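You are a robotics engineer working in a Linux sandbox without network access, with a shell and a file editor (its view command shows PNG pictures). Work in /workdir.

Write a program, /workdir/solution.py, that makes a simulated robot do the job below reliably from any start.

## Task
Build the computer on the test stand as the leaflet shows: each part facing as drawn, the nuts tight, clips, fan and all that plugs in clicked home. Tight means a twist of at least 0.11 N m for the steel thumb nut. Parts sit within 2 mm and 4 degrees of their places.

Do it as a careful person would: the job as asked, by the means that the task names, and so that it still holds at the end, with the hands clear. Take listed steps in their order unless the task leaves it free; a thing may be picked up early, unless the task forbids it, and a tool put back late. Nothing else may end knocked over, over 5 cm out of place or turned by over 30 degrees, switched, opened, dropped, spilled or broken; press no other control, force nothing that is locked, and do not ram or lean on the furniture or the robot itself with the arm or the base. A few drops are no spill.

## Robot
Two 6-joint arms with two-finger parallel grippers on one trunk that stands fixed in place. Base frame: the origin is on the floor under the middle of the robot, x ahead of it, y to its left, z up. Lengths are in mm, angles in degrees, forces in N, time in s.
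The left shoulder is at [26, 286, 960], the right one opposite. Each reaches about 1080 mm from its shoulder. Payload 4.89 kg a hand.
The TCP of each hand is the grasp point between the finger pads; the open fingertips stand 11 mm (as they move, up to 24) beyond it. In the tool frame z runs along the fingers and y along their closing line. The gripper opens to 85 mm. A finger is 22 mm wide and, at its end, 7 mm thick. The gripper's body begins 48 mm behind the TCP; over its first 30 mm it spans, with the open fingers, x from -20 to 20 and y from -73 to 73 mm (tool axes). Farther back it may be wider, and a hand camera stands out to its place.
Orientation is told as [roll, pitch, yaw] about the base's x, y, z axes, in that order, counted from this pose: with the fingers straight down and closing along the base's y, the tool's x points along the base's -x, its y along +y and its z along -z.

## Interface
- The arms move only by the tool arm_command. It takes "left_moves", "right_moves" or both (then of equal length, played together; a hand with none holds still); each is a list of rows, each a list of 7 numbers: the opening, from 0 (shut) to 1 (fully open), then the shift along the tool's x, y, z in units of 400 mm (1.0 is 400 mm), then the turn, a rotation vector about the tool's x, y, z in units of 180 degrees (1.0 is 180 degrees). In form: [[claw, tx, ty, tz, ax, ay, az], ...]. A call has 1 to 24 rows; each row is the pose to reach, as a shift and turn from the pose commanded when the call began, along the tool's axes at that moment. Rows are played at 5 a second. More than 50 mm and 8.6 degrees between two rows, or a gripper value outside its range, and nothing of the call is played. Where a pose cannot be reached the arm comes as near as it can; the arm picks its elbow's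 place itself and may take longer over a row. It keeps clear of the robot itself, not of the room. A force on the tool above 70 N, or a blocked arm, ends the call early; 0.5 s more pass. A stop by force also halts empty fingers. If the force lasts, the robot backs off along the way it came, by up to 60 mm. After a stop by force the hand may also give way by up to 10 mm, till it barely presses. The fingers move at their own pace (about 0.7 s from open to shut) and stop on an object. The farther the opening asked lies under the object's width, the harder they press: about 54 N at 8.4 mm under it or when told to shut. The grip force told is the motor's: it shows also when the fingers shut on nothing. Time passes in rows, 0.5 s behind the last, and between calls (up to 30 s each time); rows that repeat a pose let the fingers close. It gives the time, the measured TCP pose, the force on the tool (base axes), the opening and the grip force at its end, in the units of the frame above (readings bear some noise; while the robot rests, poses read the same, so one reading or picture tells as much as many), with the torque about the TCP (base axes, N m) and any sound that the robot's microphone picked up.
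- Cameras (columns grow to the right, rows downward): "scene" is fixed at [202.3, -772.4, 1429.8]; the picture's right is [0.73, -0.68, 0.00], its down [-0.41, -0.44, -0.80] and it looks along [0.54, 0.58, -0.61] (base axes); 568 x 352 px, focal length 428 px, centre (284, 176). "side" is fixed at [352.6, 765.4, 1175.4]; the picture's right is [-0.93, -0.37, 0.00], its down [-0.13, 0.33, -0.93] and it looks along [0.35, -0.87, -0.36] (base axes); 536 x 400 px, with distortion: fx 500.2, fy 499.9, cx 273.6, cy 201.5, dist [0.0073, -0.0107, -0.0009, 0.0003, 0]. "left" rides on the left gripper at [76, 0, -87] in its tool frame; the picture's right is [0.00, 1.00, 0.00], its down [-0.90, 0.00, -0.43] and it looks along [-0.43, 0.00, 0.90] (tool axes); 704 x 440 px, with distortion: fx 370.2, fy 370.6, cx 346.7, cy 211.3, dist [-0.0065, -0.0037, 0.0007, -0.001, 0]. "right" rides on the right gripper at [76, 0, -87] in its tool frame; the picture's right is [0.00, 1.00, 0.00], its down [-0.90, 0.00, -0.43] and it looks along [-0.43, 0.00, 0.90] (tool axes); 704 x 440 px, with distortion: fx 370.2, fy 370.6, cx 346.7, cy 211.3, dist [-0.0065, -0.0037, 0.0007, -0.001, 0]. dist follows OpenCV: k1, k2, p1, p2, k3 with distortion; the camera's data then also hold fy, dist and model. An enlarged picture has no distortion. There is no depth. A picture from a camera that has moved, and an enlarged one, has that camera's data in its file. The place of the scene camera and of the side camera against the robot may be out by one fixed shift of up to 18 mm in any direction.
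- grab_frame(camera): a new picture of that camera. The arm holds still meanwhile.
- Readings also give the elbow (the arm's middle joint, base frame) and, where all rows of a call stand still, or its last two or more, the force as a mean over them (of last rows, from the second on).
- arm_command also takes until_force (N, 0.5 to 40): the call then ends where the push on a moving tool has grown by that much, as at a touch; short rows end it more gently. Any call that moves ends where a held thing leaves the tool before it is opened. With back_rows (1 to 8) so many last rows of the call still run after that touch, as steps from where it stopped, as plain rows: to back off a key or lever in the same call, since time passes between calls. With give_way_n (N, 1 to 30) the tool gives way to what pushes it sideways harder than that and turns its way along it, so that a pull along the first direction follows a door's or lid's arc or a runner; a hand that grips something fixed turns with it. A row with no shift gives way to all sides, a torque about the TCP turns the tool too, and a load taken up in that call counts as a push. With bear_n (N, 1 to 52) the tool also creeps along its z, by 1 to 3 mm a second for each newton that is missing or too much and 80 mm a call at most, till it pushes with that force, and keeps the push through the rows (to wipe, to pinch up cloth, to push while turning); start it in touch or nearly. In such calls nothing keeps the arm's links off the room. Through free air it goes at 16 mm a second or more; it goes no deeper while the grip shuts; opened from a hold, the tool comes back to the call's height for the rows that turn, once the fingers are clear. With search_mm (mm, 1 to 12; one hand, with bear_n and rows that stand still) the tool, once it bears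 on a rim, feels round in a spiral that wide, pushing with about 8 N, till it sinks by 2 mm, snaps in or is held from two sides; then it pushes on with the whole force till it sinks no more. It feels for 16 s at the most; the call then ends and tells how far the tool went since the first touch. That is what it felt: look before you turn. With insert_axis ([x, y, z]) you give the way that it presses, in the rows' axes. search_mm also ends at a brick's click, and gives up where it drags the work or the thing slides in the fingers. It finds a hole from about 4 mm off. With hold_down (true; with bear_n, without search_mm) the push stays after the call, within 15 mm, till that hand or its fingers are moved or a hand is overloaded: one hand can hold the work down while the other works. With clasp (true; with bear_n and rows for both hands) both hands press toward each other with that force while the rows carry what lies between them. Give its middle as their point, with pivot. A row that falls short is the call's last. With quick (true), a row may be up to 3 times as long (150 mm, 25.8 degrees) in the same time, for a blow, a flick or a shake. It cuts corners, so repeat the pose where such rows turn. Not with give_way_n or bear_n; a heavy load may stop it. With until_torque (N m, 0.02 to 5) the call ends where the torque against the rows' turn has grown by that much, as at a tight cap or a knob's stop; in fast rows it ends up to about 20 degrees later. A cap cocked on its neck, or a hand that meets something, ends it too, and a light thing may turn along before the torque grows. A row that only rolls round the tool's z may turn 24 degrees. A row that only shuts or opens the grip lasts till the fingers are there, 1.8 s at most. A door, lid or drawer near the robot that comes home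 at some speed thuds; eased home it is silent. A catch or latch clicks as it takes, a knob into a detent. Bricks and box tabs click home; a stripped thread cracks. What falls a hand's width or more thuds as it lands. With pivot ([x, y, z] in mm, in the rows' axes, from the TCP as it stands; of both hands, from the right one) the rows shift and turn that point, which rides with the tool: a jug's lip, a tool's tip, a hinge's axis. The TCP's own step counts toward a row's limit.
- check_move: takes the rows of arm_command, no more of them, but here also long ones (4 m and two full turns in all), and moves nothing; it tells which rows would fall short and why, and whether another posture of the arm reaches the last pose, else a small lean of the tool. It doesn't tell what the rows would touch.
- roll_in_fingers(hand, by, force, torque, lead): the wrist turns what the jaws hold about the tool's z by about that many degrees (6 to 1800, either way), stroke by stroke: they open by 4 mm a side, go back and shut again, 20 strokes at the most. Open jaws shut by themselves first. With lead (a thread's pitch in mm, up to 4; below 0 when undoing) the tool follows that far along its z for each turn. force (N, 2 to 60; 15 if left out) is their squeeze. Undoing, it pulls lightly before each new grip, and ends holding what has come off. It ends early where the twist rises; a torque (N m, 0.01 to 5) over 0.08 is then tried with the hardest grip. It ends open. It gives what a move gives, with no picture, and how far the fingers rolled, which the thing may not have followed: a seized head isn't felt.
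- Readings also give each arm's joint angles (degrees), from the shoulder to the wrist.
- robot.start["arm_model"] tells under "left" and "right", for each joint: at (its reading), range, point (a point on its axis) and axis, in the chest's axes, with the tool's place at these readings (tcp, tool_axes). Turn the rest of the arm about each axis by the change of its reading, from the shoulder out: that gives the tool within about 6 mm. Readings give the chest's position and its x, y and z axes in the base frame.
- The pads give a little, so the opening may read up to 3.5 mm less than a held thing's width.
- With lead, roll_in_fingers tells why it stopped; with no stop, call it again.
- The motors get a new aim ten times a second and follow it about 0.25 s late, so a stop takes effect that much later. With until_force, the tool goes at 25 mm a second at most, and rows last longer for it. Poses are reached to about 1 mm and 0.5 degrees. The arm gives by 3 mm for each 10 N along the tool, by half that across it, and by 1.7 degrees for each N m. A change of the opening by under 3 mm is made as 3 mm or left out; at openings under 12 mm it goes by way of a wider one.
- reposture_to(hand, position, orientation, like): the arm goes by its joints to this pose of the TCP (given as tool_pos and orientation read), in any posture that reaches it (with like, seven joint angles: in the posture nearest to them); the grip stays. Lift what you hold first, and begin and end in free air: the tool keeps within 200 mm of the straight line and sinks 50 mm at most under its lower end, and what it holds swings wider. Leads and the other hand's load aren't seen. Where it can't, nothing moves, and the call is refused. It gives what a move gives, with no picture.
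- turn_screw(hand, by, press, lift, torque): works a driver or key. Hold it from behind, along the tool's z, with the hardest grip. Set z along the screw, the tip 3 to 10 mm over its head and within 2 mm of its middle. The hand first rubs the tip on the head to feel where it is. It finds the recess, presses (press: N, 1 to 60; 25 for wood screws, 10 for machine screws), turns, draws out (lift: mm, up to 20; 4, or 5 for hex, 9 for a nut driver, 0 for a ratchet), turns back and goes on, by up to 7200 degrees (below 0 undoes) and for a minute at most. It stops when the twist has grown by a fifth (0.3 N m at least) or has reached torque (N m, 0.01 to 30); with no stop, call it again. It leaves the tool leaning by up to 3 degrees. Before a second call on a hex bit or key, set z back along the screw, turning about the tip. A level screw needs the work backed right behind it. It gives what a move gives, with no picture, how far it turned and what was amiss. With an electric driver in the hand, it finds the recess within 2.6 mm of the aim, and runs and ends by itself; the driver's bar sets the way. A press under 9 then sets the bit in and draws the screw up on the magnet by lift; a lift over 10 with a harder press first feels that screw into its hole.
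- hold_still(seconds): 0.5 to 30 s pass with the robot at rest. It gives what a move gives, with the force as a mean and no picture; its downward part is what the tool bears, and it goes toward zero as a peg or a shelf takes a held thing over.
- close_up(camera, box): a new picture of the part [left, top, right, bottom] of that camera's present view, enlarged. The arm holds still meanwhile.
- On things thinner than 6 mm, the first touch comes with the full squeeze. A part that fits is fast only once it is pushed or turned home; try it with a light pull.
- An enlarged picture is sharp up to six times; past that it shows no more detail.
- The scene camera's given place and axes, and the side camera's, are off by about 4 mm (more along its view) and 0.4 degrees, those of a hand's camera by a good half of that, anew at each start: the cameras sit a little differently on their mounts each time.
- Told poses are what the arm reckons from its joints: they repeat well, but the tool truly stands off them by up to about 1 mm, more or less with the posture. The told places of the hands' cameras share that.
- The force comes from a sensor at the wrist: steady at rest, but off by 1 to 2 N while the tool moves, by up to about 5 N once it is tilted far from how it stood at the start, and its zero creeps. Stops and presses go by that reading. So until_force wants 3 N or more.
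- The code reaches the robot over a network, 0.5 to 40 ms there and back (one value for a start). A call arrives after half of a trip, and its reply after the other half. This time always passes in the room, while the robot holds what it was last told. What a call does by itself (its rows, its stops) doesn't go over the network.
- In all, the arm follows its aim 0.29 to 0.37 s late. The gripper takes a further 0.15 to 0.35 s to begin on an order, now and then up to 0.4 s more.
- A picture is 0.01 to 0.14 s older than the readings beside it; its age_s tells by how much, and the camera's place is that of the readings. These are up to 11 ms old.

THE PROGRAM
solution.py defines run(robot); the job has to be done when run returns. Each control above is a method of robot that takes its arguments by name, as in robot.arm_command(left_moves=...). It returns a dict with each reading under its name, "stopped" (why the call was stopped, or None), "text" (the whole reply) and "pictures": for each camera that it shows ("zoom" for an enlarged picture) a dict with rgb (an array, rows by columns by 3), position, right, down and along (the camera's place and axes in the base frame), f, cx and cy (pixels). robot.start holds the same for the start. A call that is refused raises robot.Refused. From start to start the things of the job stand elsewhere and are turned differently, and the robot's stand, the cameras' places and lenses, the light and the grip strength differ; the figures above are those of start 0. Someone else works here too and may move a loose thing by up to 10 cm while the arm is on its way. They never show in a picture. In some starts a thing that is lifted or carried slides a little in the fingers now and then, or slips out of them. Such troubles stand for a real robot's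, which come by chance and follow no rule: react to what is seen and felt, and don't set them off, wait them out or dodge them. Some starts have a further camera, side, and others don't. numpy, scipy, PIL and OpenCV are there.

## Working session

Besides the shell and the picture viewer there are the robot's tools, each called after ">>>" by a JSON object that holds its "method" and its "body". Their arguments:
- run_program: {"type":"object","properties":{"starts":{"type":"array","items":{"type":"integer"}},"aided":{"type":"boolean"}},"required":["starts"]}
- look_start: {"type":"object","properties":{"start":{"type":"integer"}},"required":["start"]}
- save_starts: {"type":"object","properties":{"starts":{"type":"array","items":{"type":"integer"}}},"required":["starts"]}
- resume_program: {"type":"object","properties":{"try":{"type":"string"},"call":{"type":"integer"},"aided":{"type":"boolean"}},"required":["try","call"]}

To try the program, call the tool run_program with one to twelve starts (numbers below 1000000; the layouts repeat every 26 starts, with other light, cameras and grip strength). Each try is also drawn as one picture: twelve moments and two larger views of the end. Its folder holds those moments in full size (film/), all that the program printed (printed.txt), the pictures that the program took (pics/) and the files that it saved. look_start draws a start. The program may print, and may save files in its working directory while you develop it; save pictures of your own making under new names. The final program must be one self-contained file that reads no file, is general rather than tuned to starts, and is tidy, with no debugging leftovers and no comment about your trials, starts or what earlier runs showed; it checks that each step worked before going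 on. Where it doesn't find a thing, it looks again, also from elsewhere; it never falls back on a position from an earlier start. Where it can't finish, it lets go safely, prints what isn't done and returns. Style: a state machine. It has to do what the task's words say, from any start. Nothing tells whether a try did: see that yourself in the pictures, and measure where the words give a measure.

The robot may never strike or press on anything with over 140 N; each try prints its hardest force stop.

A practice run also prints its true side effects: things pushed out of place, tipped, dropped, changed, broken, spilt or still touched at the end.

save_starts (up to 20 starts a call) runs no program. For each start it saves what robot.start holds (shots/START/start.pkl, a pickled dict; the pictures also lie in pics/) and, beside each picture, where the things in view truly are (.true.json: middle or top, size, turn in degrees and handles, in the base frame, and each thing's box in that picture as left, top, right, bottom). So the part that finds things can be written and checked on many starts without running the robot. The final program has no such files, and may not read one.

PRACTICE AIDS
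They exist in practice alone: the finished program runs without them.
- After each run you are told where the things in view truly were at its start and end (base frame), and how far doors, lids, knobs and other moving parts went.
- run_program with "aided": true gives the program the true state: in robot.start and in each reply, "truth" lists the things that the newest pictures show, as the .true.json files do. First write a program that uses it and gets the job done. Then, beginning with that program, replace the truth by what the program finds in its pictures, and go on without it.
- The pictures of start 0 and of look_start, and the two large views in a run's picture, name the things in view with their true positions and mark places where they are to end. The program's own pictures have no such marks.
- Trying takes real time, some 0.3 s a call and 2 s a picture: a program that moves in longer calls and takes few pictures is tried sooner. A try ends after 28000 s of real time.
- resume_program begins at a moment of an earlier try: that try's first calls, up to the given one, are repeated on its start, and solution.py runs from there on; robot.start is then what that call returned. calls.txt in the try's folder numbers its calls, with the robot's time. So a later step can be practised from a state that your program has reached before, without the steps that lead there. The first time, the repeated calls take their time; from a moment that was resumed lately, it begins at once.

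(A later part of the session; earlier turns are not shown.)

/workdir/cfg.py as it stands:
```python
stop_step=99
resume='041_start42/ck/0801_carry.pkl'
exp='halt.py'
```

```bash
cd /workdir; cat src/e_fit.py; cat /tmp/t1.py; cat tools/t_search.py
```

```text
# ----------------------------------------------------------------------------
# Pictures, and fitting shapes to their edges.
# ----------------------------------------------------------------------------

DARK, BRIGHT = math.log(55), math.log(220)


def colour_features(rgb):
    """Log brightness, and two colour ratios that shading leaves alone."""
    logs = np.log(np.maximum(np.asarray(rgb, np.float32), 0) + np.float32(12))
    red, green, blue = logs[..., 0], logs[..., 1], logs[..., 2]
    return np.stack([(red + green + blue) / 3, red - green, (red + green) / 2 - blue], -1)


class View:
    """One undistorted picture with its camera; camera is the pose of right, down and along."""

    def __init__(self, rgb, focal, centre, camera, gain):
        self.rgb, self.focal, self.centre, self.camera, self.gain = rgb, focal, np.asarray(centre, float), camera, gain
        self.height, self.width = rgb.shape[:2]
        self.blockers = []
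        self.tool = None
        self._known = np.zeros((self.height // 3, self.width // 3, 3), np.uint8)

    @property
    def position(self):
        return self.camera[:3, 3]

    def project(self, points):
        local = (np.asarray(points, float) - self.position) @ self.camera[:3, :3]
        depth = local[..., 2]
        return self.centre + self.focal * local[..., :2] / np.maximum(depth, 1.0)[..., None], depth

    def rays(self, pixels):
        flat = (np.asarray(pixels, float) - self.centre) / self.focal
        return np.concatenate([flat, np.ones(flat.shape[:-1] + (1,))], -1) @ self.camera[:3, :3].T

    def on_level(self, pixels, level):
        rays = self.rays(pixels)
        return self.position + rays * ((level - self.position[2]) / np.minimum(rays[..., 2:], -1e-3))

    def holds(self, pixels, border=0):
        return ((pixels[..., 0] >= border) & (pixels[..., 0] <= self.width - 1 - border)
                & (pixels[..., 1] >= border) & (pixels[..., 1] <= self.height - 1 - border))

    def _finger_mask(self):
        """Every fourth pixel that the own fingers hide."""
        mask = np.zeros((self.height // 4 + 1, self.width // 4 + 1), np.uint8)
        for shape, placed in self.blockers:
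            for solid in shape.solids:
                corners = np.clip(self.project(apply(placed, solid.vertices))[0] / 4, -5000, 5000)
                cv2.fillConvexPoly(mask, cv2.convexHull(corners.astype(np.int32)), 1)
        return cv2.dilate(mask, np.ones((3, 3))) > 0

    def behind_fingers(self, pixels):
        cells = (np.clip(pixels, 0, (self.width - 1, self.height - 1)) / 4).astype(int)
        return self._finger_mask[cells[..., 1], cells[..., 0]]

    def discount(self, bodies):
        """Note the colours that known bodies show, at every third pixel: there they tell little of other things."""
        pixels = 1.0 + 3 * np.indices(self._known.shape[:2])[::-1].reshape(2, -1).T
        self._known = np.uint8(trace(bodies, self, pixels)[2].reshape(self._known.shape))

    def novelty(self, pixels, colour):
        """How much it counts if pixels show a colour."""
        cells = (np.clip(pixels, 0, (self.width - 3, self.height - 3)) / 3).astype(int)
        known = self._known[cells[..., 1], cells[..., 0]]
        return np.where(known.any(-1) & (length(known - np.float32(colour)) < 50), 0.35, 1.0)

    def scale_at(self, point):
        """Pixels to the millimetre at a point."""
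        return self.focal / max(float((point - self.position) @ self.camera[:3, 2]), 20.0)

    def features(self, stride):
        balanced = self.rgb * self.gain
        glare = cv2.inRange(self.rgb, (235, 235, 235), (255, 255, 255)) > 0
        balanced[glare] = 255 * np.min(self.gain)
        return colour_features(cv2.GaussianBlur(balanced, (0, 0), 0.8 * stride))

    def grain(self, stride):
        """The size of feature steps that noise makes."""
        rows = self.features(stride)[::8]
        return float(np.percentile(np.linalg.norm(rows[:, 2 * stride:] - rows[:, :-2 * stride], axis=2), 50))

    def sample(self, pixels, stride=1):
        grid = pixels.astype(np.float32).reshape(len(pixels), -1, 2)
        values = cv2.remap(self.features(stride), grid, None, cv2.INTER_LINEAR, borderMode=cv2.BORDER_REPLICATE)
        return values.reshape(pixels.shape[:-1] + (3,))


def expected_features(colour, normal):
    """Features of a surface colour under light from above, and how much its shade, gloss and tint may vary."""
    lit = np.clip(normal[..., 2:], 0, 1)
    shade = 1.7 - 0.7 * lit
    glossy, deep = (np.all(colour == special, -1, keepdims=True) for special in (STEEL, HOLE))
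    return np.concatenate([colour_features(colour * (0.62 + 0.38 * lit)), shade, 0.3 * glossy, shade + 0.7 * glossy + 5 * deep], -1)


def colour_match(seen, expected):
    """From 1 for a colour as expected down to 0.  A face in the shade may take on the glow of wood."""
    brightness, warm, yellow, shade, gloss, slack = (expected[..., k] for k in range(6))
    tint = np.hypot(warm, yellow)
    scale = np.clip((seen[..., 1] * warm + seen[..., 2] * yellow) / np.maximum(tint ** 2, 1e-3), 0.6, 1.3)
    warmer, yellower = seen[..., 1] - scale * warm, seen[..., 2] - scale * yellow
    glow = np.clip(0.6 * warmer + 0.8 * yellower, 0, 0.5 * (shade - 1))
    off_colour = ((warmer - 0.6 * glow) ** 2 + (yellower - 0.8 * glow) ** 2) / (0.1 * (slack + tint)) ** 2
    gap = np.abs(np.clip(seen[..., 0], DARK, BRIGHT) - np.clip(brightness, DARK, BRIGHT))
    off_brightness = (np.maximum((gap - gloss) / shade - 0.15, 0) / 0.33) ** 2
    return np.exp(-0.5 * np.minimum(off_colour + off_brightness, 30))


class EdgeSamples:
    """Points on the edges that a placed shape shows in a view, with the evidence found across each."""

    def __init__(self, shape, placed, view, reach, others=(), budget=500, region=None):
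        self.view = view
        pixels_per_mm = view.scale_at(apply(placed, shape.centre) if region is None else region[0])
        self.stride = int(min(4, max(1, math.ceil(reach * pixels_per_mm / 16))))
        self._place(shape, placed, budget, region)
        if len(self.points):
            self._keep_visible([(shape, placed)] + list(others) + view.blockers)
        self.count = len(self.points)
        if self.count:
            self._measure(int(min(24, max(4, reach * pixels_per_mm / self.stride))))

    def _place(self, shape, placed, budget, region):
        view = self.view
        eye = apply(inverse(placed), view.position)
        facing = np.einsum("efk,ek->ef", shape.edge_normals, eye - shape.edge_ends.mean(1)) > 0
        edges = np.flatnonzero(np.where(shape.edge_smooth, facing[:, 0] != facing[:, 1], facing.any(1)))
        ends = apply(placed, shape.edge_ends[edges])
        pixels, _ = view.project(ends)
        lengths = np.minimum(np.linalg.norm(pixels[:, 1] - pixels[:, 0], axis=1), 4000)
        bounds = np.r_[0, np.cumsum(lengths)]
        marks = np.arange(1.0, bounds[-1], 3.0)
        which = np.searchsorted(bounds, marks) - 1
        share = (marks - bounds[which]) / lengths[which]
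        tangents = (ends[:, 1] - ends[:, 0])[which]
        points = ends[which, 0] + share[:, None] * tangents
        pixels, depth = view.project(points)
        keep = view.holds(pixels, 4) & (depth > 20)
        if region is not None:
            keep &= np.linalg.norm(points - region[0], axis=1) < region[1]
        keep = np.flatnonzero(keep)
        keep = keep[::max(1, len(keep) // (2 * budget))]
        self.edge, self.share = edges[which[keep]], share[keep]
        self.points, self.pixels, self.depth = points[keep], pixels[keep], depth[keep]
        along = view.project(self.points + tangents[keep] * 1e-3)[0] - self.pixels
        along /= np.maximum(np.linalg.norm(along, axis=1, keepdims=True), 1e-12)
        self.across = np.column_stack([-along[:, 1], along[:, 0]])

    def _keep_visible(self, bodies):
        count = len(self.points)
        gap = 1.5 * self.stride
        sides = np.vstack([self.pixels - gap * self.across, self.pixels + gap * self.across])
        depth, owner, colour, normal = trace(bodies, self.view, sides)
        expected = expected_features(colour, normal).reshape(2, count, -1)
        depth, owner, normal = depth.reshape(2, count), owner.reshape(2, count), normal.reshape(2, count, 3)
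        slack = 0.4 + 5 * gap * self.depth / self.view.focal + 2.5 * bodies[0][0].edge_smooth[self.edge]
        behind = np.minimum(depth - self.depth, 1e3)
        keep = (behind.min(0) > -slack) & ((np.abs(behind) < slack) & (owner == 0)).any(0)
        known = owner >= 0
        change = np.linalg.norm((expected[0] - expected[1])[:, :3], axis=1)
        crease = np.sum(normal[0] * normal[1], axis=1) < 0.9
        keep &= ~known.all(0) | (change > 0.08) | crease | (behind.max(0) > 2 * slack + 1)
        self.clear = np.where(known.all(0), np.clip(change / 0.35, 0.25, 1.0), 1.0)[keep]
        self.expected, self.known = expected[:, keep], known[:, keep]
        for name in ("edge", "share", "points", "pixels", "depth", "across"):
            setattr(self, name, getattr(self, name)[keep])

    def _measure(self, steps):
        """Score each place along each sample's cross line as that sample's edge."""
        stride, rim = self.stride, 3
        line = np.arange(-steps - rim, steps + rim + 1) * float(stride)
        along = np.column_stack([self.across[:, 1], -self.across[:, 0]])[:, None] * stride
        pixels = self.pixels[:, None] + line[None, :, None] * self.across[:, None]
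        profile = sum(self.view.sample(pixels + k * along, stride) for k in (-1.5, 0, 1.5)) / 3
        slope = np.linalg.norm(profile[:, 2:] - profile[:, :-2], axis=2)[:, rim - 2:len(line) - rim]
        before, here, after = slope[:, :-2], slope[:, 1:-1], slope[:, 2:]
        peak = (here >= before) & (here > after)
        self.offsets = line[rim:-rim] + stride * peak * 0.5 * (before - after) / np.minimum(before - 2 * here + after, -1e-6)
        floor = 0.02 + 2 * self.view.grain(stride)
        strength = here ** 2 / (here ** 2 + (1.5 * floor) ** 2) * (here > floor)
        sides = (profile[:, :-2 * rim], profile[:, 2 * rim:])
        match = [colour_match(side, self.expected[k][:, None]) for k, side in enumerate(sides)]
        for k in (0, 1):
            other = colour_match(sides[k], self.expected[1 - k][:, None])
            match[k] = np.where(self.known[k][:, None], match[k], 1 - 0.4 * other)
        self.scores = peak * strength * (0.05 + 0.95 * match[0] * match[1]) * self.view.holds(pixels[:, rim:-rim], 2)

    def pixel_gradient(self):
        """Change of each sample's place along its cross line for a shift of its point."""
        camera = self.view.camera[:3, :3]
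        flat = (self.pixels - self.view.centre) / self.view.focal
        local = np.column_stack([self.across, -np.sum(self.across * flat, axis=1)])
        return (local * (self.view.focal / self.depth)[:, None]) @ camera.T

    def jacobian(self, pivot):
        """The same for a shift of the shape and a turn, in degrees, about a pivot."""
        gradient = self.pixel_gradient()
        return np.hstack([gradient, np.radians(np.cross(self.points - pivot, gradient))])

    def pull(self, predicted, spread):
        """Where each sample's edge most likely lies, and how sure that is."""
        near = self.scores * np.exp(-0.5 * ((self.offsets - predicted[:, None]) / spread) ** 2)
        total = near.sum(1)
        return (near * self.offsets).sum(1) / np.maximum(total, 1e-9), self.clear * total / (total + 0.25)

    def agreement(self, tolerance):
        """For each sample, the score of an edge within the tolerance, in pixels, of its place."""
        return (self.scores * (np.abs(self.offsets) <= tolerance)).max(1)


def moved(placed, change, pivot):
    """The pose after a change of a shift and a turn about a pivot."""
    turn = rot_from_vector(change[3:])
    return pose(pivot + change[:3] + turn @ (placed[:3, 3] - pivot), turn @ placed[:3, :3])


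def change_between(start, end, pivot):
    """The change that moved() needs to take start to end."""
    step = end @ inverse(start)
    return np.r_[apply(step, pivot) - pivot, rot_vector(step)]


def stiffness(shift, turn, axes=None):
    """Information matrix for spreads along and about the given axes (the base's by default)."""
    axes = np.eye(3) if axes is None else axes[:3, :3]
    matrix = np.zeros((6, 6))
    for block, spread in ((slice(0, 3), shift), (slice(3, 6), turn)):
        matrix[block, block] = axes @ np.diag(np.broadcast_to(np.asarray(spread, float), 3) ** -2.0) @ axes.T
    return matrix


def anneal(terms, information, bias, first_spread):
    """Solve for the change that lays samples on edges; terms are (samples, jacobian), spreads in mm."""
    change = np.zeros(len(bias))
    matrix = information
    for spread in np.geomspace(first_spread, first_spread / 3.5, 6):
        matrix, target = information.copy(), bias.copy()
        for samples, jacobian in terms:
            pixels = max(spread * samples.view.focal / float(np.median(samples.depth)), 0.9 * samples.stride)
            found, sureness = samples.pull(jacobian @ change, pixels)
            weight = sureness / pixels ** 2 * min(1.0, 60.0 / samples.count)
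            matrix += jacobian.T @ (jacobian * weight[:, None])
            target += jacobian.T @ (weight * found)
        change = np.linalg.solve(matrix, target)
    return change, matrix


class Fit:
    """The result of fitting: the pose, the share of edges confirmed, and the spread left in mm and degrees."""

    def __init__(self, placed, quality, count, spread):
        self.pose, self.quality, self.count, self.spread = placed, quality, count, spread


def fit_shape(shape, start, views, reach, prior=None, others=(), region=None, budget=500, finest=0.6):
    """Lay a shape's edges on those in the views, from a start that is within reach (mm).

    prior is (pose, information); region is (point, radius) and limits the edges used.
    """
    anchor, information = prior if prior is not None else (start, stiffness(3 * reach, 12))
    placed, matrix = start, information
    reaches = [reach]
    while reaches[-1] > finest:
        reaches.append(max(reaches[-1] * 0.5, finest))
    for reach in reaches:
        pivot = apply(placed, shape.centre) if region is None else region[0]
        found = [EdgeSamples(shape, placed, view, reach, others, budget, region) for view in views]
        terms = [(samples, samples.jacobian(pivot)) for samples in found if samples.count > 3]
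        bias = information @ change_between(placed, anchor, pivot)
        change, matrix = anneal(terms, information, bias, 0.6 * reach)
        placed = moved(placed, change, pivot)
    quality, count = edge_quality(shape, placed, views, others, region, budget, finest / 2)
    return Fit(placed, quality, count, np.sqrt(np.diag(np.linalg.inv(matrix))))


def edge_quality(shape, placed, views, others=(), region=None, budget=500, tolerance=0.3):
    """The share of a placed shape's edges that the views confirm, and the number of samples behind that."""
    total = weight = 0.0
    for view in views:
        samples = EdgeSamples(shape, placed, view, tolerance, others, budget, region)
        if samples.count:
            pixels = max(1.2, tolerance * view.focal / float(np.median(samples.depth)))
            total += float(samples.clear @ np.minimum(samples.agreement(pixels) / 0.5, 1))
            weight += float(samples.clear.sum())
    return total / max(weight, 1.0), int(weight)


def colour_quality(shape, placed, views, others=()):
    """How well the faces of a placed shape show their colours, from 0 to 1; small patches count much."""
    colours, matches = [np.zeros((0, 3))], [np.zeros(0)]
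    for view in views:
        corners = np.clip(view.project(apply(placed, shape.corners))[0], 0, (view.width - 1, view.height - 1))
        xs, ys = np.linspace(corners.min(0), corners.max(0), 36).T
        pixels = np.stack(np.meshgrid(xs, ys), -1).reshape(-1, 2)
        _, owner, colour, normal = trace([(shape, placed)] + list(others) + view.blockers, view, pixels)
        seen = owner == 0
        if seen.any() and np.ptp(corners, axis=0).min() > 2:
            colours.append(colour[seen])
            expected = expected_features(colour[seen], normal[seen])
            matches.append(colour_match(view.sample(pixels[seen], 1), expected) * view.novelty(pixels[seen], colour[seen]))
    _, patch, sizes = np.unique(np.concatenate(colours), axis=0, return_inverse=True, return_counts=True)
    if not len(sizes):
        return 0.0
    means = np.bincount(patch.ravel(), np.concatenate(matches)) / sizes
    return float(np.exp(np.average(np.log(0.1 + 0.9 * means), weights=np.sqrt(sizes))))
import sys; sys.argv=['x']+sys.argv[1:]; exec(open('/workdir/tools/t_search.py').read())
for a in sys.argv[1:]:
    f=glob.glob(W+'v/drops/042_start'+a+'.pkl')[0]; c,sc,kind,sights=load(f); views=[s[0] for s in sights]; t0=time.process_time()
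    [v.discount([t.body for t in sc.things if t.kind.grips]) for v in views]
    M=leaning_candidates(kind,views,sights[0][1]-6*EZ,sights[0][2],range(0,72,4*kind.cell+2),sc.shows); t1=time.process_time()-t0
    ref=apply(c['final'][1],kind.shape.centre) if c['final'] and c['final'][0]>.45 else c['truth'][0] if c['truth'] else apply(sc.stand.pose,vec(25,-65,28))
    out=[]; tried=[]
    for s,T,v in M:
        if sum(length(apply(T,kind.shape.centre)-x)<max(8,.3*kind.shape.radius) for x in tried)>=6: continue
        tried.append(apply(T,kind.shape.centre))
        r,P=refine(kind,T,views,sc.occluders(kind,T),2.5*kind.cell+2); out.append((r,f"#{len(tried)} {s:.2f}>{r:.2f}/{length(apply(P,kind.shape.centre)-ref):.0f}{'' if sc.plausible(kind,P) else 'x'}"))
        if len(tried)>=40: break
    print(a,kind.name,len(M),f'{t1:.0f}s {time.process_time()-t0:.0f}s',*[o for _,o in sorted(out,reverse=True)[:6]],flush=True)
"""search benchmark on v/drops; args: part k/n, filters"""
import sys; exec(open('/workdir/tools/ck.py').read().replace("sys.argv[0].endswith('ck.py')","False"))
L=lambda *a:None; D.draw=False
def load(f):
    c=pickle.load(open(f,'rb')); sc=Scene(c['stand']); sc.things=[]
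    for k,T,s,seat in c['things']:
        t=Thing(KINDS[k],T,s); t.seat=seat; sc.things.append(t)
    sc.stand,sc.leaflet=sc.things[:2]
    class J: scene=sc
    D.job=J; views=[]
    for v in c['views']:
        w=View(cv2.imdecode(v['rgb'],1),v['f'],v['c'],v['cam'],v['gain']); w.tool=v['tool']; w.blockers=[(pad_shape(85),w.tool),(finger_shape(85),w.tool)]; views.append(w)
    place=np.mean([w.on_level(w.centre,sc.level+6) for w in views],0)
    if len(views)==2:
        A=sum(np.eye(3)-np.outer(w.camera[:3,2],w.camera[:3,2]) for w in views); place=np.linalg.solve(A,sum((np.eye(3)-np.outer(w.camera[:3,2],w.camera[:3,2]))@w.position for w in views)); place[2]=sc.level+6
    return c,sc,KINDS[c['kind']],[(w,place,SIGHT_RADIUS*290/255) for w in views]
def verdict(c,kind,t):
    if t is None: return 'none',''
    f=c['final']
    if f and f[0]>=0.45:
        e=length(t.centre-apply(f[1],kind.shape.centre)); a=kind.offset(t.pose,f[1])[2]
        return ('ok' if e<5 and a<15 else 'flip' if e<7 else 'BAD'),f'{e:.0f}mm {a:.0f}deg'
    if c['truth']:
        e=min(length(t.centre-x) for x in c['truth']); return ('ok?' if e<7 else 'BAD'),f'{e:.0f}mm truth'
    return '?',''
if sys.argv[0].endswith('t_search.py'):
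    k,n=map(int,sys.argv[1].split('/'))
    for f in sorted(glob.glob(W+'v/drops/*.pkl'))[k::n]:
        if sys.argv[2:] and not any(a in f for a in sys.argv[2:]): continue
        c,sc,kind,sights=load(f); old=list(sc.things); t0=time.process_time()
        if not sights: continue
        sc.discover(sights,[kind],True)
        if hasattr(sc,'comb') and sc.missing(kind,CERTAIN)>0: sc.comb(sights,kind)
        new=[t for t in sc.things if t not in old]; t=max(new,key=lambda t:t.score,default=None)
        fin=c['final']
        print(os.path.basename(f)[4:-4].replace('start',''),kind.name[:8],*verdict(c,kind,t),f'{t.score:.2f}' if t else '',f'{time.process_time()-t0:.0f}s','final',f"{fin[0]} {np.round(sc.local(apply(fin[1],kind.shape.centre)))} tilt {angle_between(kind.side_up(fin[1]),fin[1][2,:3]):.0f} off {length((apply(fin[1],kind.shape.centre)-sights[0][1])[:2]):.0f}" if fin else None,flush=True)
```

```bash
cd /workdir; cat src/o_hands.py
```

```text
# ----------------------------------------------------------------------------
# Handling: picking up, laying down, passing over, fitting, pressing and tightening.
# ----------------------------------------------------------------------------

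TOUCH, WIGGLE = 4.0, 1.3
THREAD_START = 4.3
THREAD_TURN = 2150.0
NUT_OPENING = NUT_WIDTH + 5
SNUG, TIGHT = 0.12, 0.2
FIRM_PUSHES, ROCKING_PUSHES, HARD_PUSHES = (22, 30, 37, 43, 48), (45, 51), (54, 58, 62)
FINGERTIP_PUSHES = (15, 27, 38, 47, 54, 60, 65)


class Push:
    """A hand that bears down on a point of a part, on its way to a goal."""

    def __init__(self, arm, goal, point):
        self.arm, self.goal, self.point = arm, goal, point
        self.snaps, self.centre = arm.snaps, vec(0, 0, 0)

    @property
    def clicked(self):
        return self.arm.snaps > self.snaps

    @property
    def height(self):
        return self.arm.pose[2, 3] - self.goal[2, 3]

    def _aim(self, force):
        offset = self.centre + self.height * EZ
        return self.arm.bearing(shifted(self.goal, offset), self.point + offset, -force * EZ)

    def _hold(self, aims):
        if self.arm.play(aims) and not self.clicked:
            raise Trouble("the push was stopped")

    def bear(self, forces, low, wiggle=0.0):
        """Push with growing forces, each for as long as the part sinks, till a click or till it is low enough."""
        ring = wiggle * direction(np.arange(0, 360, 45))
        for force in forces:
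            before = np.inf
            while low < self.height < before - 1.2 and not self.clicked:
                before, aim = self.height, self._aim(force)
                self._hold([aim, *shifted(aim, ring[:8 * bool(wiggle)]), aim, aim])

    def rock(self, forces, axis, low):
        """Push with growing forces while tipping the part to and fro about an axis, till a click or till it is low enough."""
        for force, angle in itertools.product(forces, (3, -3, 0)):
            if self.height > low and not self.clicked:
                self._hold([turned(self._aim(force), axis, angle, self.point + 5 * EZ)] * 3)

    def seek(self, headings):
        """Slide the part outward along headings, under a light push, till it sinks.  Tells whether it is in a hole."""
        start, held = self.height, 0
        for angle in headings:
            aim = self._aim(7)
            self.arm.follow([aim] * 2)
            self.arm.play(shifted(aim, direction(angle) * vec(1, 2, 3, 4, 4)[:, None]), until_force=8)
            place = (self.arm.pose[:3, 3] - self.goal[:3, 3]) * (1, 1, 0)
            if self.height < start - 0.9 or self.clicked:
                self.centre = place
                return True
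            held += length(place - self.centre) < 1.6
            if held == 4:
                return True
        return False

    def ease(self):
        self.arm.follow([self._aim(0.5)] * 2)


class Twist:
    """A hand that turns a nut on its stud.  The arm gives to the nut in each grip, which shows better where the stud is."""

    def __init__(self, arm, tool, centre):
        self.arm, self.tool, self.centre, self.seen = arm, tool, centre, centre
        self.step = 22.5 if angle_between(tool[:3, 2], -EZ) < 0.1 else 7.5

    def _arc(self, start, end, step):
        angles = np.linspace(start, end, math.ceil(abs(end - start) / step) + 1)
        return [turned(self.tool, EZ, -angle, self.centre) for angle in angles]

    def _follow_the_nut(self):
        closing = self.arm.pose[:3, 1] * (1, 1, 0)
        offset = self.centre + 0.7 * closing * ((self.arm.pose[:3, 3] - self.centre) @ closing) - self.seen
        centre = self.seen + offset * min(1.0, 1.5 / max(length(offset), 0.1))
        self.tool, self.centre = shifted(self.tool, centre - self.centre), centre

    def stroke(self, angle, firmly):
        """Go back, grip and turn.  Tells whether the nut withstood; one that does may also push light fingers aside."""
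        arm = self.arm
        back = [arm.aim] + self._arc((heading(self.tool[:3, 1]) - heading(arm.aim[:3, 1]) + 45) % 360 - 45, 0, self.step)
        arm.follow(back + [self.tool] * 3, [NUT_OPENING] * (len(back) + 1) + [0 if firmly else NUT_WIDTH - 3.5] * 2)
        if not arm.grips(NUT_WIDTH - 1):
            raise Trouble("the nut is not on its stud")
        self._follow_the_nut()
        if max(distance(arm.pose, arm.aim)) > 2:
            arm.aim = arm.pose
        arc = self._arc(0, angle, 3 if firmly else self.step)
        stop = arm.play(arc, until_torque=TIGHT if firmly else SNUG) or ""
        pushed_aside = "left the tool" in stop or min(distance(arm.pose, np.array(arc))[0]) > 2.5
        if not pushed_aside:
            self._follow_the_nut()
        return "torque" in stop or (pushed_aside and not firmly)


class Crew(Lookout):
    """Handles the parts.  Each skill checks its outcome and raises Trouble where that is wrong."""

    @property
    def holder(self):
        return next((arm for arm in self.arms if arm.grasp), None)

    def widest(self, tool, grasp, margins=(14, 10, 7)):
        """The widest useful opening for which there is room round a grasp and on the way to it."""
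        tools = backed(tool, vec(0, 8, 18, 30)[:, None])
        obstacles = Boxes.joined([self.scene.obstacles([grasp.thing]), Boxes.at(grasp.thing.kind.shape.hull, tool @ grasp.hold)])
        openings = np.minimum(grasp.width + vec(*margins), FULL_OPENING)
        roomy = (opening for opening in openings if Boxes.at(finger_spans(opening), tools, 0).gaps(obstacles, 1)[0] > 0.8
                 and Boxes.at(body_spans(opening), tools, 0).gaps(self.scene.obstacles([grasp.thing]), 3)[0] > 2)
        return next(roomy, min(grasp.width + 4.5, FULL_OPENING))

    def _close_in(self, arm, tool, grasp, deeper=0.0):
        """Feel the way from before a thing to its grasp, or a little deeper, and shut the fingers; they draw back if that fails."""
        opening = arm.asked
        arm.settle(backed(tool, APPROACH - 10))
        short = 0.0
        if arm.feel(shifted(tool, -deeper * EZ), 6):
            short = (tool[:3, 3] - arm.pose[:3, 3]) @ tool[:3, 2]
            arm.follow([backed(arm.pose, 0.8)] * 2)
        if short < 2.5:
            arm.set_opening(0)
            if arm.grips(grasp.width, grasp.exact):
                return
        arm.let_go(opening)
        raise Trouble("the fingers met something on their way" if short >= 2.5 else "the fingers did not shut on the part as planned")

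    def pick(self, way):
        arm, grasp, thing = way.arm, way.grasp, way.grasp.thing
        kind, placed = thing.kind, way.tool @ grasp.hold
        trust, deeper = 0.7 ** len(thing.failed_grasps), min(1.3 * len(thing.failed_grasps), 2.6)
        thing.failed_grasps.append(way.tool)
        self.travel(arm, backed(way.tool, APPROACH), self.widest(way.tool, grasp))
        views, others = [arm.look(thing.centre, kind.shape.radius + 14)], self.scene.occluders(kind, placed, thing)
        fit = fit_shape(kind.shape, placed, views, 2.5, (placed, stiffness(0.8, 0.8)), others)
        if fit.count > 25 and judge(kind, fit.pose, views, others) < 0.45 * trust * min(thing.score, 0.8):
            raise Trouble(f"the {kind.name} is no longer where it was")
        self._close_in(arm, fit.pose @ inverse(grasp.hold), grasp, deeper)
        arm.grasp, thing.held, thing.pose = grasp, True, fit.pose
        arm.draw_back(EZ, LIFT)
        if not arm.grips(grasp.width, grasp.exact):
            raise Trouble(f"the {kind.name} did not come along")
        thing.failed_grasps.pop()

    def nudge(self, way, thing):
        """Set shut fingertips down behind a thing and push it over the bench."""
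        arm = way.arm
        thing.failed_grasps.append(way.tool)
        self.travel(arm, backed(way.tool, 25), 0)
        arm.settle(backed(way.tool, 22))
        if arm.feel(backed(way.tool, -0.5), TOUCH, 3):
            arm.follow([shifted(arm.pose, EZ)] * 2)
        start = arm.aim
        arm.feel(shifted(start, way.shift), 12)
        way_gone = (arm.pose[:3, 3] - start[:3, 3]) @ unit(way.shift)
        thing.pose, thing.exact = shifted(thing.pose, max(way_gone - 4, 0) * unit(way.shift)), False
        arm.draw_back(-unit(way.shift), 4)
        arm.draw_back(-arm.aim[:3, 2], 25)

    def still_holds(self, arm):
        """Whether a hand has its thing; the opening tells, but for thin things, which have to be seen."""
        grasp, kind = arm.grasp, arm.grasp.thing.kind
        if arm.opening > 1.5 or grasp.width > 5:
            return arm.opening > 1.5
        views = [arm.look(apply(arm.held_pose, kind.shape.centre), kind.shape.radius + 10)]
        return self._fit_held(arm.pose, grasp, views, ())[0] > POSSIBLE

    def put_down(self, way):
        arm, thing = way.arm, way.grasp.thing
        self.travel(arm, shifted(way.tool, 18 * EZ))
        if arm.feel(shifted(way.tool, -8 * EZ), TOUCH):
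            arm.follow([shifted(arm.pose, 0.7 * EZ)] * 2)
        thing.failed_grasps = []
        arm.let_go(self.widest(arm.pose, way.grasp))

    def lay_off(self, arm):
        """Get rid of a held thing: on a free spot, or else gently on whatever is under it."""
        try:
            way = self.planner.way_down(arm, arm.grasp, arm.grasp.thing.pose)
            if way:
                self.put_down(way)
        finally:
            if arm.grasp:
                arm.feel(shifted(arm.aim, (self.scene.level - arm.aim[2, 3]) * EZ), TOUCH)
                arm.let_go(min(arm.opening + 12, FULL_OPENING))

    @staticmethod
    def _fit_held(tool, grasp, views, others):
        """Fit a held thing to views, nearby first and then as if it had slid.  Gives (score, pose)."""
        kind, start = grasp.thing.kind, tool @ grasp.hold
        results = []
        for reach, shift, turn in ((3, (1.5, 0.5, 1.5), (1.5, 3, 1.5)), (10, (6, 0.7, 6), (3, 12, 3))):
            placed = fit_shape(kind.shape, start, views, reach, (start, stiffness(shift, turn, tool)), others, budget=350).pose
            results.append((judge(kind, placed, views, others) * (0.93 if results else 1), placed))
            if results[0][0] > 0.7:
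                break
        return max(results, key=lambda result: result[0])

    def pass_over(self, way):
        """Bring a held thing to a meeting place, where the other hand takes it."""
        taker, giver, thing = way.arm, self.other(way.arm), way.grasp.thing
        shape, giving = thing.kind.shape, giver.grasp
        self.travel(giver, way.tool @ way.grasp.hold @ inverse(giving.hold))
        self.travel(taker, backed(way.tool, APPROACH + 10), self.widest(way.tool, way.grasp))
        views = [arm.look(apply(giver.held_pose, shape.centre), shape.radius + 14) for arm in (taker, giver)]
        views[0].blockers += giver.hand()
        score, placed = self._fit_held(giver.pose, giving, views, ())
        if score < POSSIBLE:
            raise Trouble(f"the {thing.kind.name} is not in the hand as it should be")
        shift, turn = distance(placed, giver.held_pose)
        giving.hold = inverse(giver.pose) @ placed
        if shift > 5 or turn > 7:
            raise Trouble(f"the {thing.kind.name} has slid in the fingers")
        placed = fit_shape(shape, placed, views[:1], 2, (placed, stiffness(0.8, 0.5))).pose
        self._close_in(taker, placed @ inverse(way.grasp.hold), way.grasp)
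        giver.grasp, taker.grasp = None, way.grasp
        giver.let_go(self.widest(giver.pose, giving))
        if not taker.grips(way.grasp.width):
            raise Trouble(f"the {thing.kind.name} was lost between the hands")

    def _measure(self, arm, base, seat):
        """See a held part over its seat with both cameras and correct its hold.  Gives the seat as this arm reckons it."""
        grasp, kind, watcher = arm.grasp, arm.grasp.thing.kind, self.other(arm)
        point = (seat[:3, 3] + apply(arm.held_pose, kind.shape.centre)) / 2
        half = max(48, 0.9 * kind.shape.radius)
        views = [arm.look(point, half)]
        held = [(kind.shape, arm.held_pose)]
        targets = np.vstack([apply(arm.held_pose, kind.shape.corners[::2] * 0.8), seat[:3, 3] + kind.entry * EZ])
        own_side, near_side = heading(views[0].position - point), heading(watcher.kinematics.base - point)
        sides = sorted((own_side + 90, own_side - 90), key=lambda side: abs(wrap(side - near_side)))
        for side in [near_side - 40, near_side + 40] if kind is BOARD else [near_side + np.clip(wrap(sides[0] - near_side), -50, 50)]:
            view = self.observe(watcher, point, half, (52, side, 200 + kind.shape.radius), targets)
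            if view:
                view.blockers += arm.hand()
                views.append(view)
        self.park(watcher)
        corrections = [self.register(view, base, seat[:3, 3], held) for view in views]
        tool, others = corrections[0] @ arm.pose, self.scene.occluders(kind, arm.held_pose)
        score, placed = self._fit_held(tool, grasp, views, others)
        if score < POSSIBLE:
            raise Trouble(f"the {kind.name} is not in the hand as it should be")
        rivals = [(judge(kind, rival, views, others), rival) for rival in look_alikes(kind, placed)]
        placed = max([(1.2 * score, placed)] + rivals, key=lambda result: result[0])[1]
        grasp.hold = inverse(tool) @ placed
        return inverse(corrections[0]) @ seat

    def insert(self, way, base):
        """Bring a held part into its seat and let it go.  Tells whether it clicked."""
        arm, grasp, kind = way.arm, way.grasp, way.grasp.thing.kind
        self.travel(arm, shifted(way.tool, (kind.entry + HOVER + 6) * EZ))
        expected, seat = grasp.hold, way.tool @ grasp.hold
        seat = self._measure(arm, base, seat)
        shift, turn = distance(expected, grasp.hold)
        if turn > 12 or ((shift > 2.5 or turn > 4) and not self.planner.way_in(arm, grasp, seat)):
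            raise Trouble(f"the {kind.name} has slid in the fingers")
        if kind.turns == ROUND:
            seat = pose(seat[:3, 3], rot_between(arm.held_pose[:3, 2], seat[:3, 2]) @ arm.held_pose[:3, :3])
        goal = shifted(seat, THREAD_START * (kind is NUT) * EZ) @ inverse(grasp.hold)
        arm.settle(shifted(seat @ inverse(grasp.hold), (kind.entry + 3) * EZ))
        push, low = Push(arm, goal, seat[:3, 3]), -3 if kind.clicks else 0.7
        arm.feel(shifted(goal, -4 * EZ), TOUCH, 3)
        push.bear((9, 14), low, WIGGLE)
        found = push.clicked or push.height < (2.6 if kind.clicks else 1.4)
        if not found and push.seek(heading(seat[:3, 0]) + vec(0, 180, 90, 270, 45, 225, 135, 315)):
            push.bear((9, 14, 20, 26) if kind is MEMORY else (9, 14), max(low, 5.0 * (kind is MEMORY)), WIGGLE)
            found = push.height < (6.7 if kind is MEMORY else 5.8 if kind.clicks else 2.2)
        if kind.clicks and (found or push.height < 5.4):
            low = max(push.height - 8, low)
            push.bear(FIRM_PUSHES, low)
            push.rock(ROCKING_PUSHES * (kind is MEMORY), seat[:3, 0], low)
            push.bear(HARD_PUSHES, low)
        if kind is NUT and found:
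            push.bear((9,), -THREAD_START / 2)
        push.ease()
        if kind is NUT and push.height < -THREAD_START / 2:
            grasp.hold, grasp.thing.pose = (spun(NUT, placed, rot(EY, 180)) for placed in (grasp.hold, arm.held_pose))
            raise Trouble("the nut slides over the thread, so it is upside down")
        if not (found or push.clicked):
            raise Trouble(f"the {kind.name} stands {push.height:.1f} mm over its seat")
        arm.let_go(self.widest(arm.pose, grasp, (10, 7)))
        return push.clicked

    def seat_error(self, thing, base, arm=None):
        """How a part stands off its seat: (sideways, height, turn); seen from where an arm is, or else from two sides."""
        kind, seat = thing.kind, thing.pose
        views = [arm.look(thing.centre, max(48, 0.9 * kind.shape.radius))] if arm else self.close_views(thing)
        for view in views:
            self.register(view, base, seat[:3, 3])
        others = self.scene.occluders(kind, seat, thing)
        prior = seat, stiffness((0.5, 0.5, 3) if arm else 3, (2, 2, 1.5) if arm else 5)
        placed = fit_shape(kind.shape, seat, views, 5, prior, others).pose
        return kind.offset(placed, seat) if judge(kind, placed, views, others) >= 0.3 else (np.inf, np.inf, np.inf)

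    def _come_over(self, arm, tool, opening, thing, base):
        """Bring a hand over a fitted part.  Gives what has to be done to poses there for this arm's reckoning."""
        self.travel(arm, shifted(tool, 14 * EZ), opening)
        return inverse(self.register(arm.look(thing.centre, 55), base, thing.pose[:3, 3]))

    def press(self, thing, base):
        """Press a part home with shut fingertips.  Tells whether it clicked."""
        way = self.planner.way_to_press(thing)
        if not way:
            raise Trouble(f"no fingertip gets at the {thing.kind.name}")
        arm = way.arm
        correction = self._come_over(arm, way.tool, 0, thing, base)
        goal = correction @ way.tool
        arm.settle(shifted(goal, 11 * EZ))
        push = Push(arm, goal, apply(correction @ thing.pose, EZ * thing.kind.shape.high[2]))
        if arm.feel(shifted(goal, -5 * EZ), TOUCH, 3):
            push.centre = (arm.pose[:3, 3] - goal[:3, 3]) * (1, 1, 0)
            push.bear(FINGERTIP_PUSHES if thing.kind.clicks else (10,), -3)
            push.ease()
        arm.draw_back(EZ, 20)
        return push.clicked

    def tighten(self, nut, base):
        """Turn a nut down its stud, stroke by stroke, until it withstands a firm twist.  Gives the way that did it."""
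        cost, tool, stroke, arm = min(((*self.planner.strokes(arm, nut), arm) for arm in self.arms), key=lambda arc: arc[0])
        if not np.isfinite(cost):
            raise Trouble("no hand can turn the nut")
        centre = apply(self._come_over(arm, tool, NUT_OPENING, nut, base), nut.pose[:3, 3])
        tool = shifted(tool, centre - nut.pose[:3, 3])
        twist = Twist(arm, tool, centre)
        arm.settle(shifted(tool, 14 * EZ))
        try:
            if arm.feel(tool, 6) and arm.pose[2, 3] > tool[2, 3] + 2.5:
                raise Trouble("the fingers met something beside the nut")
            total = withstood = 0
            while withstood < 3:
                firmly = withstood > 0 or total > 1.25 * THREAD_TURN
                angle = min(stroke, 60) if firmly else stroke
                withstood = withstood + 1 if twist.stroke(angle, firmly) else 0
                total += angle
                if total > 2.5 * THREAD_TURN:
                    raise Trouble("the nut does not get tight")
            return Way(cost, arm, tool, None)
        finally:
            arm.aim = arm.pose
            arm.let_go(NUT_OPENING)
```

```bash
cd /workdir; cat exp/wrap.py; cat tools/build.py; cat tools/sum.sh; cat tools/lg
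```

```text
import pickle,time,re,sys,os,traceback,io,resource,builtins
import warnings; warnings.simplefilter('ignore')
np.set_printoptions(suppress=True,linewidth=200,precision=1)
class D: log=None; n=0; t=0; shots=0; job=None; truth=[]; out='.'; stop_step=99; stop_call=10**9; draw=True
KINDS={k.name:k for k in PARTS+FIXTURES+[STAND,PEDESTAL,LEAFLET]}
def L(*a): builtins.print(f'[{D.n}]',*a,file=D.log or sys.stdout,flush=True)
def print(*a): L('>>',*a)
def eul(T): return np.round(Rotation.from_matrix(T[:3,:3]).as_euler('xyz',degrees=True),1)
def show(T): return f'{np.round(T[:3,3],1)}{eul(T)}'
def loc(T): return show(inverse(D.job.scene.stand.pose)@T)
class Halt(BaseException): pass
class Rec:
    def __init__(s,robot): s.r=robot; s.start=robot.start; s.Refused=robot.Refused; s.f=open('replies.pkl','wb'); s.k=0
    def __getattr__(s,name):
        f=getattr(s.r,name)
        def call(**k):
            try: rep=f(**k)
            except s.Refused as e: L('REFUSED',name,e); pickle.dump((-1,name,str(e)),s.f); raise
            D.n+=1; D.t=rep.get('t',D.t); D.truth=rep.get('truth',D.truth)
            r=dict(rep,pictures={c:dict(p,rgb=cv2.imencode('.png',p['rgb'],[16,1])[1]) for c,p in rep['pictures'].items()} if name=='close_up' else {})
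            pickle.dump((D.n,name,r),s.f); s.f.flush()
            if s.f.tell()>3e7: s.k+=1; s.f.close(); s.f=open(f'replies_{s.k:03d}.pkl','wb')
            if rep.get('stopped') and not ('until_force' in k or 'until_torque' in k) or rep.get('stopped') and 'asked' not in rep['stopped']: L('STOP',rep['stopped'][:200])
            for l in rep['text'].splitlines():
                if not re.match(r't:|left_|right_|chest|stopped|truth|picture|zoom|(left|right) joints|[\d.]+ times',l): L('TXT',l[:160])
            if 'pictures' in rep and name!='close_up' and rep['pictures']: L('extra pictures',list(rep['pictures']))
            return rep
        return call
def overlay(view,bodies,gamma=0.75):
    im=(255*np.clip((view.rgb*view.gain)[:,:,::-1]/255.,0,1)**gamma).astype(np.uint8)
    for k,(sh,T) in enumerate(bodies):
        s=EdgeSamples(sh,T,view,0.3,[b for j,b in enumerate(bodies) if j!=k],budget=1000)
        if not s.count: continue
        for p,g in zip(s.pixels,s.agreement(1.5)):
            x,y=int(round(p[0])),int(round(p[1]))
            if 0<=y<im.shape[0] and 0<=x<im.shape[1]: im[y,x]=(0,255,0) if g>0.25 else (0,0,255)
    return im
def shot(tag,views,bodies=()):
    if not D.draw: return
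    os.makedirs(D.out+'/o',exist_ok=True); D.shots+=1
    cv2.imwrite(f'{D.out}/o/{D.n:04d}_{D.shots%100:02d}_{tag.replace(" ","_")}.jpg',np.hstack([cv2.resize(overlay(v,list(bodies)),(704,440)) for v in views]),[1,88])
def hook(cls,name,after=None,before=None):
    raw=cls.__dict__[name] if isinstance(cls,type) else cls[name]; static=isinstance(raw,staticmethod); f=raw.__func__ if static else raw
    def g(*a,**k):
        x=before(*a,**k) if before else None
        r=f(*a,**k)
        if after: after(r,x,*a,**k)
        return r
    if isinstance(cls,type): setattr(cls,name,staticmethod(g) if static else g)
    else: cls[name]=g
def wtxt(w): return 'NONE' if w is None else f"{w.arm.name[0]}{w.cost:.0f}/t{angle_between(w.tool[:3,2],-EZ):.0f}"+(f"/w{w.grasp.width:.0f}{'R'*(not w.grasp.exact)} in part {show(inverse(w.grasp.hold))}" if w.grasp else f' shift {w.shift}')
def true_err(thing):
    c=[t for t in D.truth if thing.kind.name.split()[-1] in t['name'] and 'centre' in t]
    t=min(c,key=lambda t:length(thing.centre-t['centre']),default=None)
    return f"{np.round(thing.centre-t['centre'],1)} tilt {t.get('tilt')}" if c else ''
def a_reloc(r,x,sc,thing,views,*a):
    L('  relocate',thing.kind.name,r,f'{thing.score:.2f}',loc(thing.pose),'moved',np.round(thing.centre-x,1),'err',true_err(thing)); shot('loc_'+thing.kind.name,views,[thing.body])
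hook(Scene,"relocate",a_reloc,lambda sc,t,v,*a:t.centre)
def a_disc(r,x,sc,sights,kinds,*a):
    L('  discovered',[(t.kind.name,round(float(t.score),2),np.round(sc.local(t.centre)).astype(int).tolist()) for t in sc.things if t not in x],'missing',[k.name for k in PARTS if sc.missing(k)])
    if len(sights)<4 and sights: shot('search',[s[0] for s in sights],[t.body for t in sc.things if t not in x])
hook(Scene,'discover',a_disc,lambda sc,*a:list(sc.things))
hook(Scene,'fit_leaflet',lambda r,x,sc,v:L('  stand',show(sc.stand.pose),'leaflet',loc(sc.leaflet.pose)))
hook(globals(),'calibrate',lambda r,x,arm,p,s,*a:L('  calib',arm.name,len(s),show(inverse(arm.told_mount)@arm.mount),'stand',show(r),'gain',np.round(arm.gain*100)))
def a_held(r,x,tool,grasp,views,others):
    L('  held',len(views),f'{r[0]:.2f}','change in tool',np.r_[(inverse(tool)@r[1])[:3,3]-grasp.hold[:3,3]],rot_vector(inverse(tool)@r[1]@inverse(grasp.hold))); shot('held_'+grasp.thing.kind.name,views,[(grasp.thing.kind.shape,r[1])]+list(others))
hook(Crew,'_fit_held',a_held)
hook(Lookout,'register',lambda r,x,c,view,base,point,held=():L('  register',np.round(apply(r,point)-point,1),rot_vector(r)))
hook(Lookout,'observe',lambda r,x,c,arm,*a,**k:r or L('  NO VIEW',arm.name))
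def b_bear(p,*a): D.bear=p.goal
def a_bear(r,x,p,*a): D.bear=None; r is None or L('  seek',r)
hook(Push,'bear',a_bear,b_bear); hook(Push,'seek',a_bear,b_bear); D.bear=None
def a_play(r,x,arm,poses,openings=None,**k):
    if D.bear is not None:
        if len(poses)>2: L('    ','seek' if k else 'at',arm.pose[:3,3]-D.bear[:3,3],rot_vector(arm.pose@inverse(D.bear)),'F',arm.force,'STOPPED'*bool(r))
    elif 'until_force' in k: L('  feel',k,bool(r),arm.pose[:3,3]-poses[-1][:3,3],'F',arm.force)
    if 'until_torque' in k: D.strokes=getattr(D,'strokes',0)+1
    if 'until_torque' in k and (r or k['until_torque']>.2): L('  stroke',D.strokes,k,bool(r),'short',round(float(distance(arm.pose,poses[-1])[1])),'op',arm.opening); D.strokes=0
hook(Arm,'play',a_play)
hook(Arm,'grips',lambda r,x,arm,w,*a:r and w==15 or L('  grips',r,arm.opening,round(w,1)))
hook(Arm,'settle',lambda r,x,arm,g:L('  settle',arm.pose[:3,3]-g[:3,3],rot_vector(arm.pose@inverse(g))))
hook(Arm,'look',lambda r,x,arm,*a:setattr(D,'view',r))
def a_seat(r,x,c,thing,base,arm=None): L('  seat error',np.round(r,1)); shot('seat_'+thing.kind.name,[D.view],[thing.body,base.body])
hook(Crew,'seat_error',a_seat)
def b_close(c,arm,tool,*a):
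    w=D.job.way; L('  pregrasp',np.round(tool[:3,3]-w.tool[:3,3],1),'open',round(arm.asked,1)); shot('pre_'+w.grasp.thing.kind.name,[D.view],[(w.grasp.thing.kind.shape,tool@w.grasp.hold)])
hook(Crew,'_close_in',None,b_close)
for _n in('way_to_seat','way_aside','way_to_nudge','way_to_turn','way_over','way_to_press'): hook(Planner,_n,lambda r,x,*a,_n=_n,**k:(r or _n!='way_to_turn') and L('  '+_n,wtxt(r),f'{time.process_time()-x:.1f}s'),lambda *a,**k:time.process_time())
hook(Planner,'strokes',lambda r,x,p,arm,nut:L('  strokes',arm.name,round(r[0],1),r[2],'tilt',round(float(angle_between(r[1][:3,2],-EZ)))))
class Pk(pickle.Pickler):
    def persistent_id(s,o):
        if isinstance(o,Kind): return 'K'+o.name
        if o is D.job.robot: return 'R'
        if isinstance(o,type) and o.__module__==Job.__module__: return 'C'+o.__name__
    def reducer_override(s,o):
        if type(o).__module__==Job.__module__ and not isinstance(o,type) and hasattr(o,'__dict__') and type(o).__name__!='function': return object.__new__,(type(o),),o.__dict__
        return NotImplemented
def loader(f,robot):
    class U(pickle.Unpickler):
        def persistent_load(s,p): return robot if p=='R' else KINDS[p[1:]] if p[0]=='K' else globals()[p[1:]]
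    return U(open(f,'rb')).load()
def b_state(name):
    def b(job):
        D.job=job; L(name.upper(),job.thing.kind.name if job.thing else '',f'step {job.step} t={D.t:.0f} cpu={time.process_time():.0f}',wtxt(job.way) if name in('insert','put_down') else '')
        if name in('choose','carry','tighten','locate') and D.out=='.':
            os.makedirs('ck',exist_ok=True); Pk(open(f'ck/{D.n:04d}_{name}.pkl','wb')).dump((job,name,D.n))
        if job.step>=D.stop_step or D.n>=D.stop_call: raise Halt()
    return b
for _s in State:
    if _s is not State.DONE: hook(Job,_s.name.lower(),None,b_state(_s.name.lower()))
def run(robot):
    D.log=open('log.txt','w'); t0=time.time(); cfg={}
    if os.path.exists('/workdir/cfg.py'): exec(open('/workdir/cfg.py').read(),cfg)
    D.stop_step=cfg.get('stop_step',99); robot=Rec(robot)
    if cfg.get('steps'):
        sig=lambda st:np.r_[st['left_tool_pos'],st['pictures']['scene']['position']]
        lay=cfg.get('layout') if robot.start['t']>0 else min(cfg['steps'],key=lambda k:np.abs(sig(pickle.load(open(f'/workdir/shots/{k}/start.pkl','rb')))-sig(robot.start)).sum())
        if cfg['steps'][lay]: STEPS[:]=[STEPS[k] for k in cfg['steps'][lay]]
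        L('layout',lay,[k.name for k,_ in STEPS]); D.lay=lay
    if cfg.get('pre'): exec(open('/workdir/exp/'+cfg['pre']).read(),globals())
    try:
        if cfg.get('resume') and robot.start['t']>0:
            job,name,D.n=loader('/workdir/runs/'+cfg['resume'],robot); D.job=job
            if cfg.get('exp'): exec(open('/workdir/exp/'+cfg['exp']).read(),globals())
            job.run(State[name.upper()])
        else:
            pickle.dump(robot.start,open('start.pkl','wb')); D.job=Job(robot); D.job.run()
    except Halt: pass
    except Exception: L(traceback.format_exc()); builtins.print(traceback.format_exc()[-500:])
    builtins.print(f'step {D.job.step} calls {D.n} t {D.t:.0f} real {time.time()-t0:.0f} cpu {time.process_time():.0f} mem {resource.getrusage(0).ru_maxrss//1024}')
"""build.py [extra files...]: concatenates src/*.py (+ extras) into solution.py"""
import sys,glob,re
s=''.join(open(f).read() for f in sorted(glob.glob('/workdir/src/*.py')))
s=re.sub(r'\bP\((-?[\d.]+)\)',r'\1',s)
for f in sys.argv[1:]: s+='\n\n'+open(f).read()
compile(s,'solution.py','exec'); open('/workdir/solution.py','w').write(s); print(s.count('\n'),'lines')
#!/bin/bash
# sum.sh RUN : troubles of each try
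for d in runs/$1_start*; do echo "== $d $(grep -c fitted $d/log.txt) fitted"; grep -E ">>|STOP|REFUSED|Error|TXT" $d/log.txt | grep -v -E "fitted|heard: .*snap|stops so far|seek .*STOPPED" | cut -c1-${2:-110} | awk '{k=$0; sub(/^\[[0-9]+\] /,"",k); if(k==p){n++}else{if(n)print "   x" n+1; print; n=0}; p=k} END{if(n)print "   x" n+1}'; done
#!/bin/bash
awk -v a=$2 -v b=$3 '{n=substr($1,2)+0; if(n>=a&&n<=b)print}' /workdir/runs/$1/log.txt | grep -v "RECOVER\|CARRY\|  settle\|stops so far" | cut -c1-${4:-150}
```

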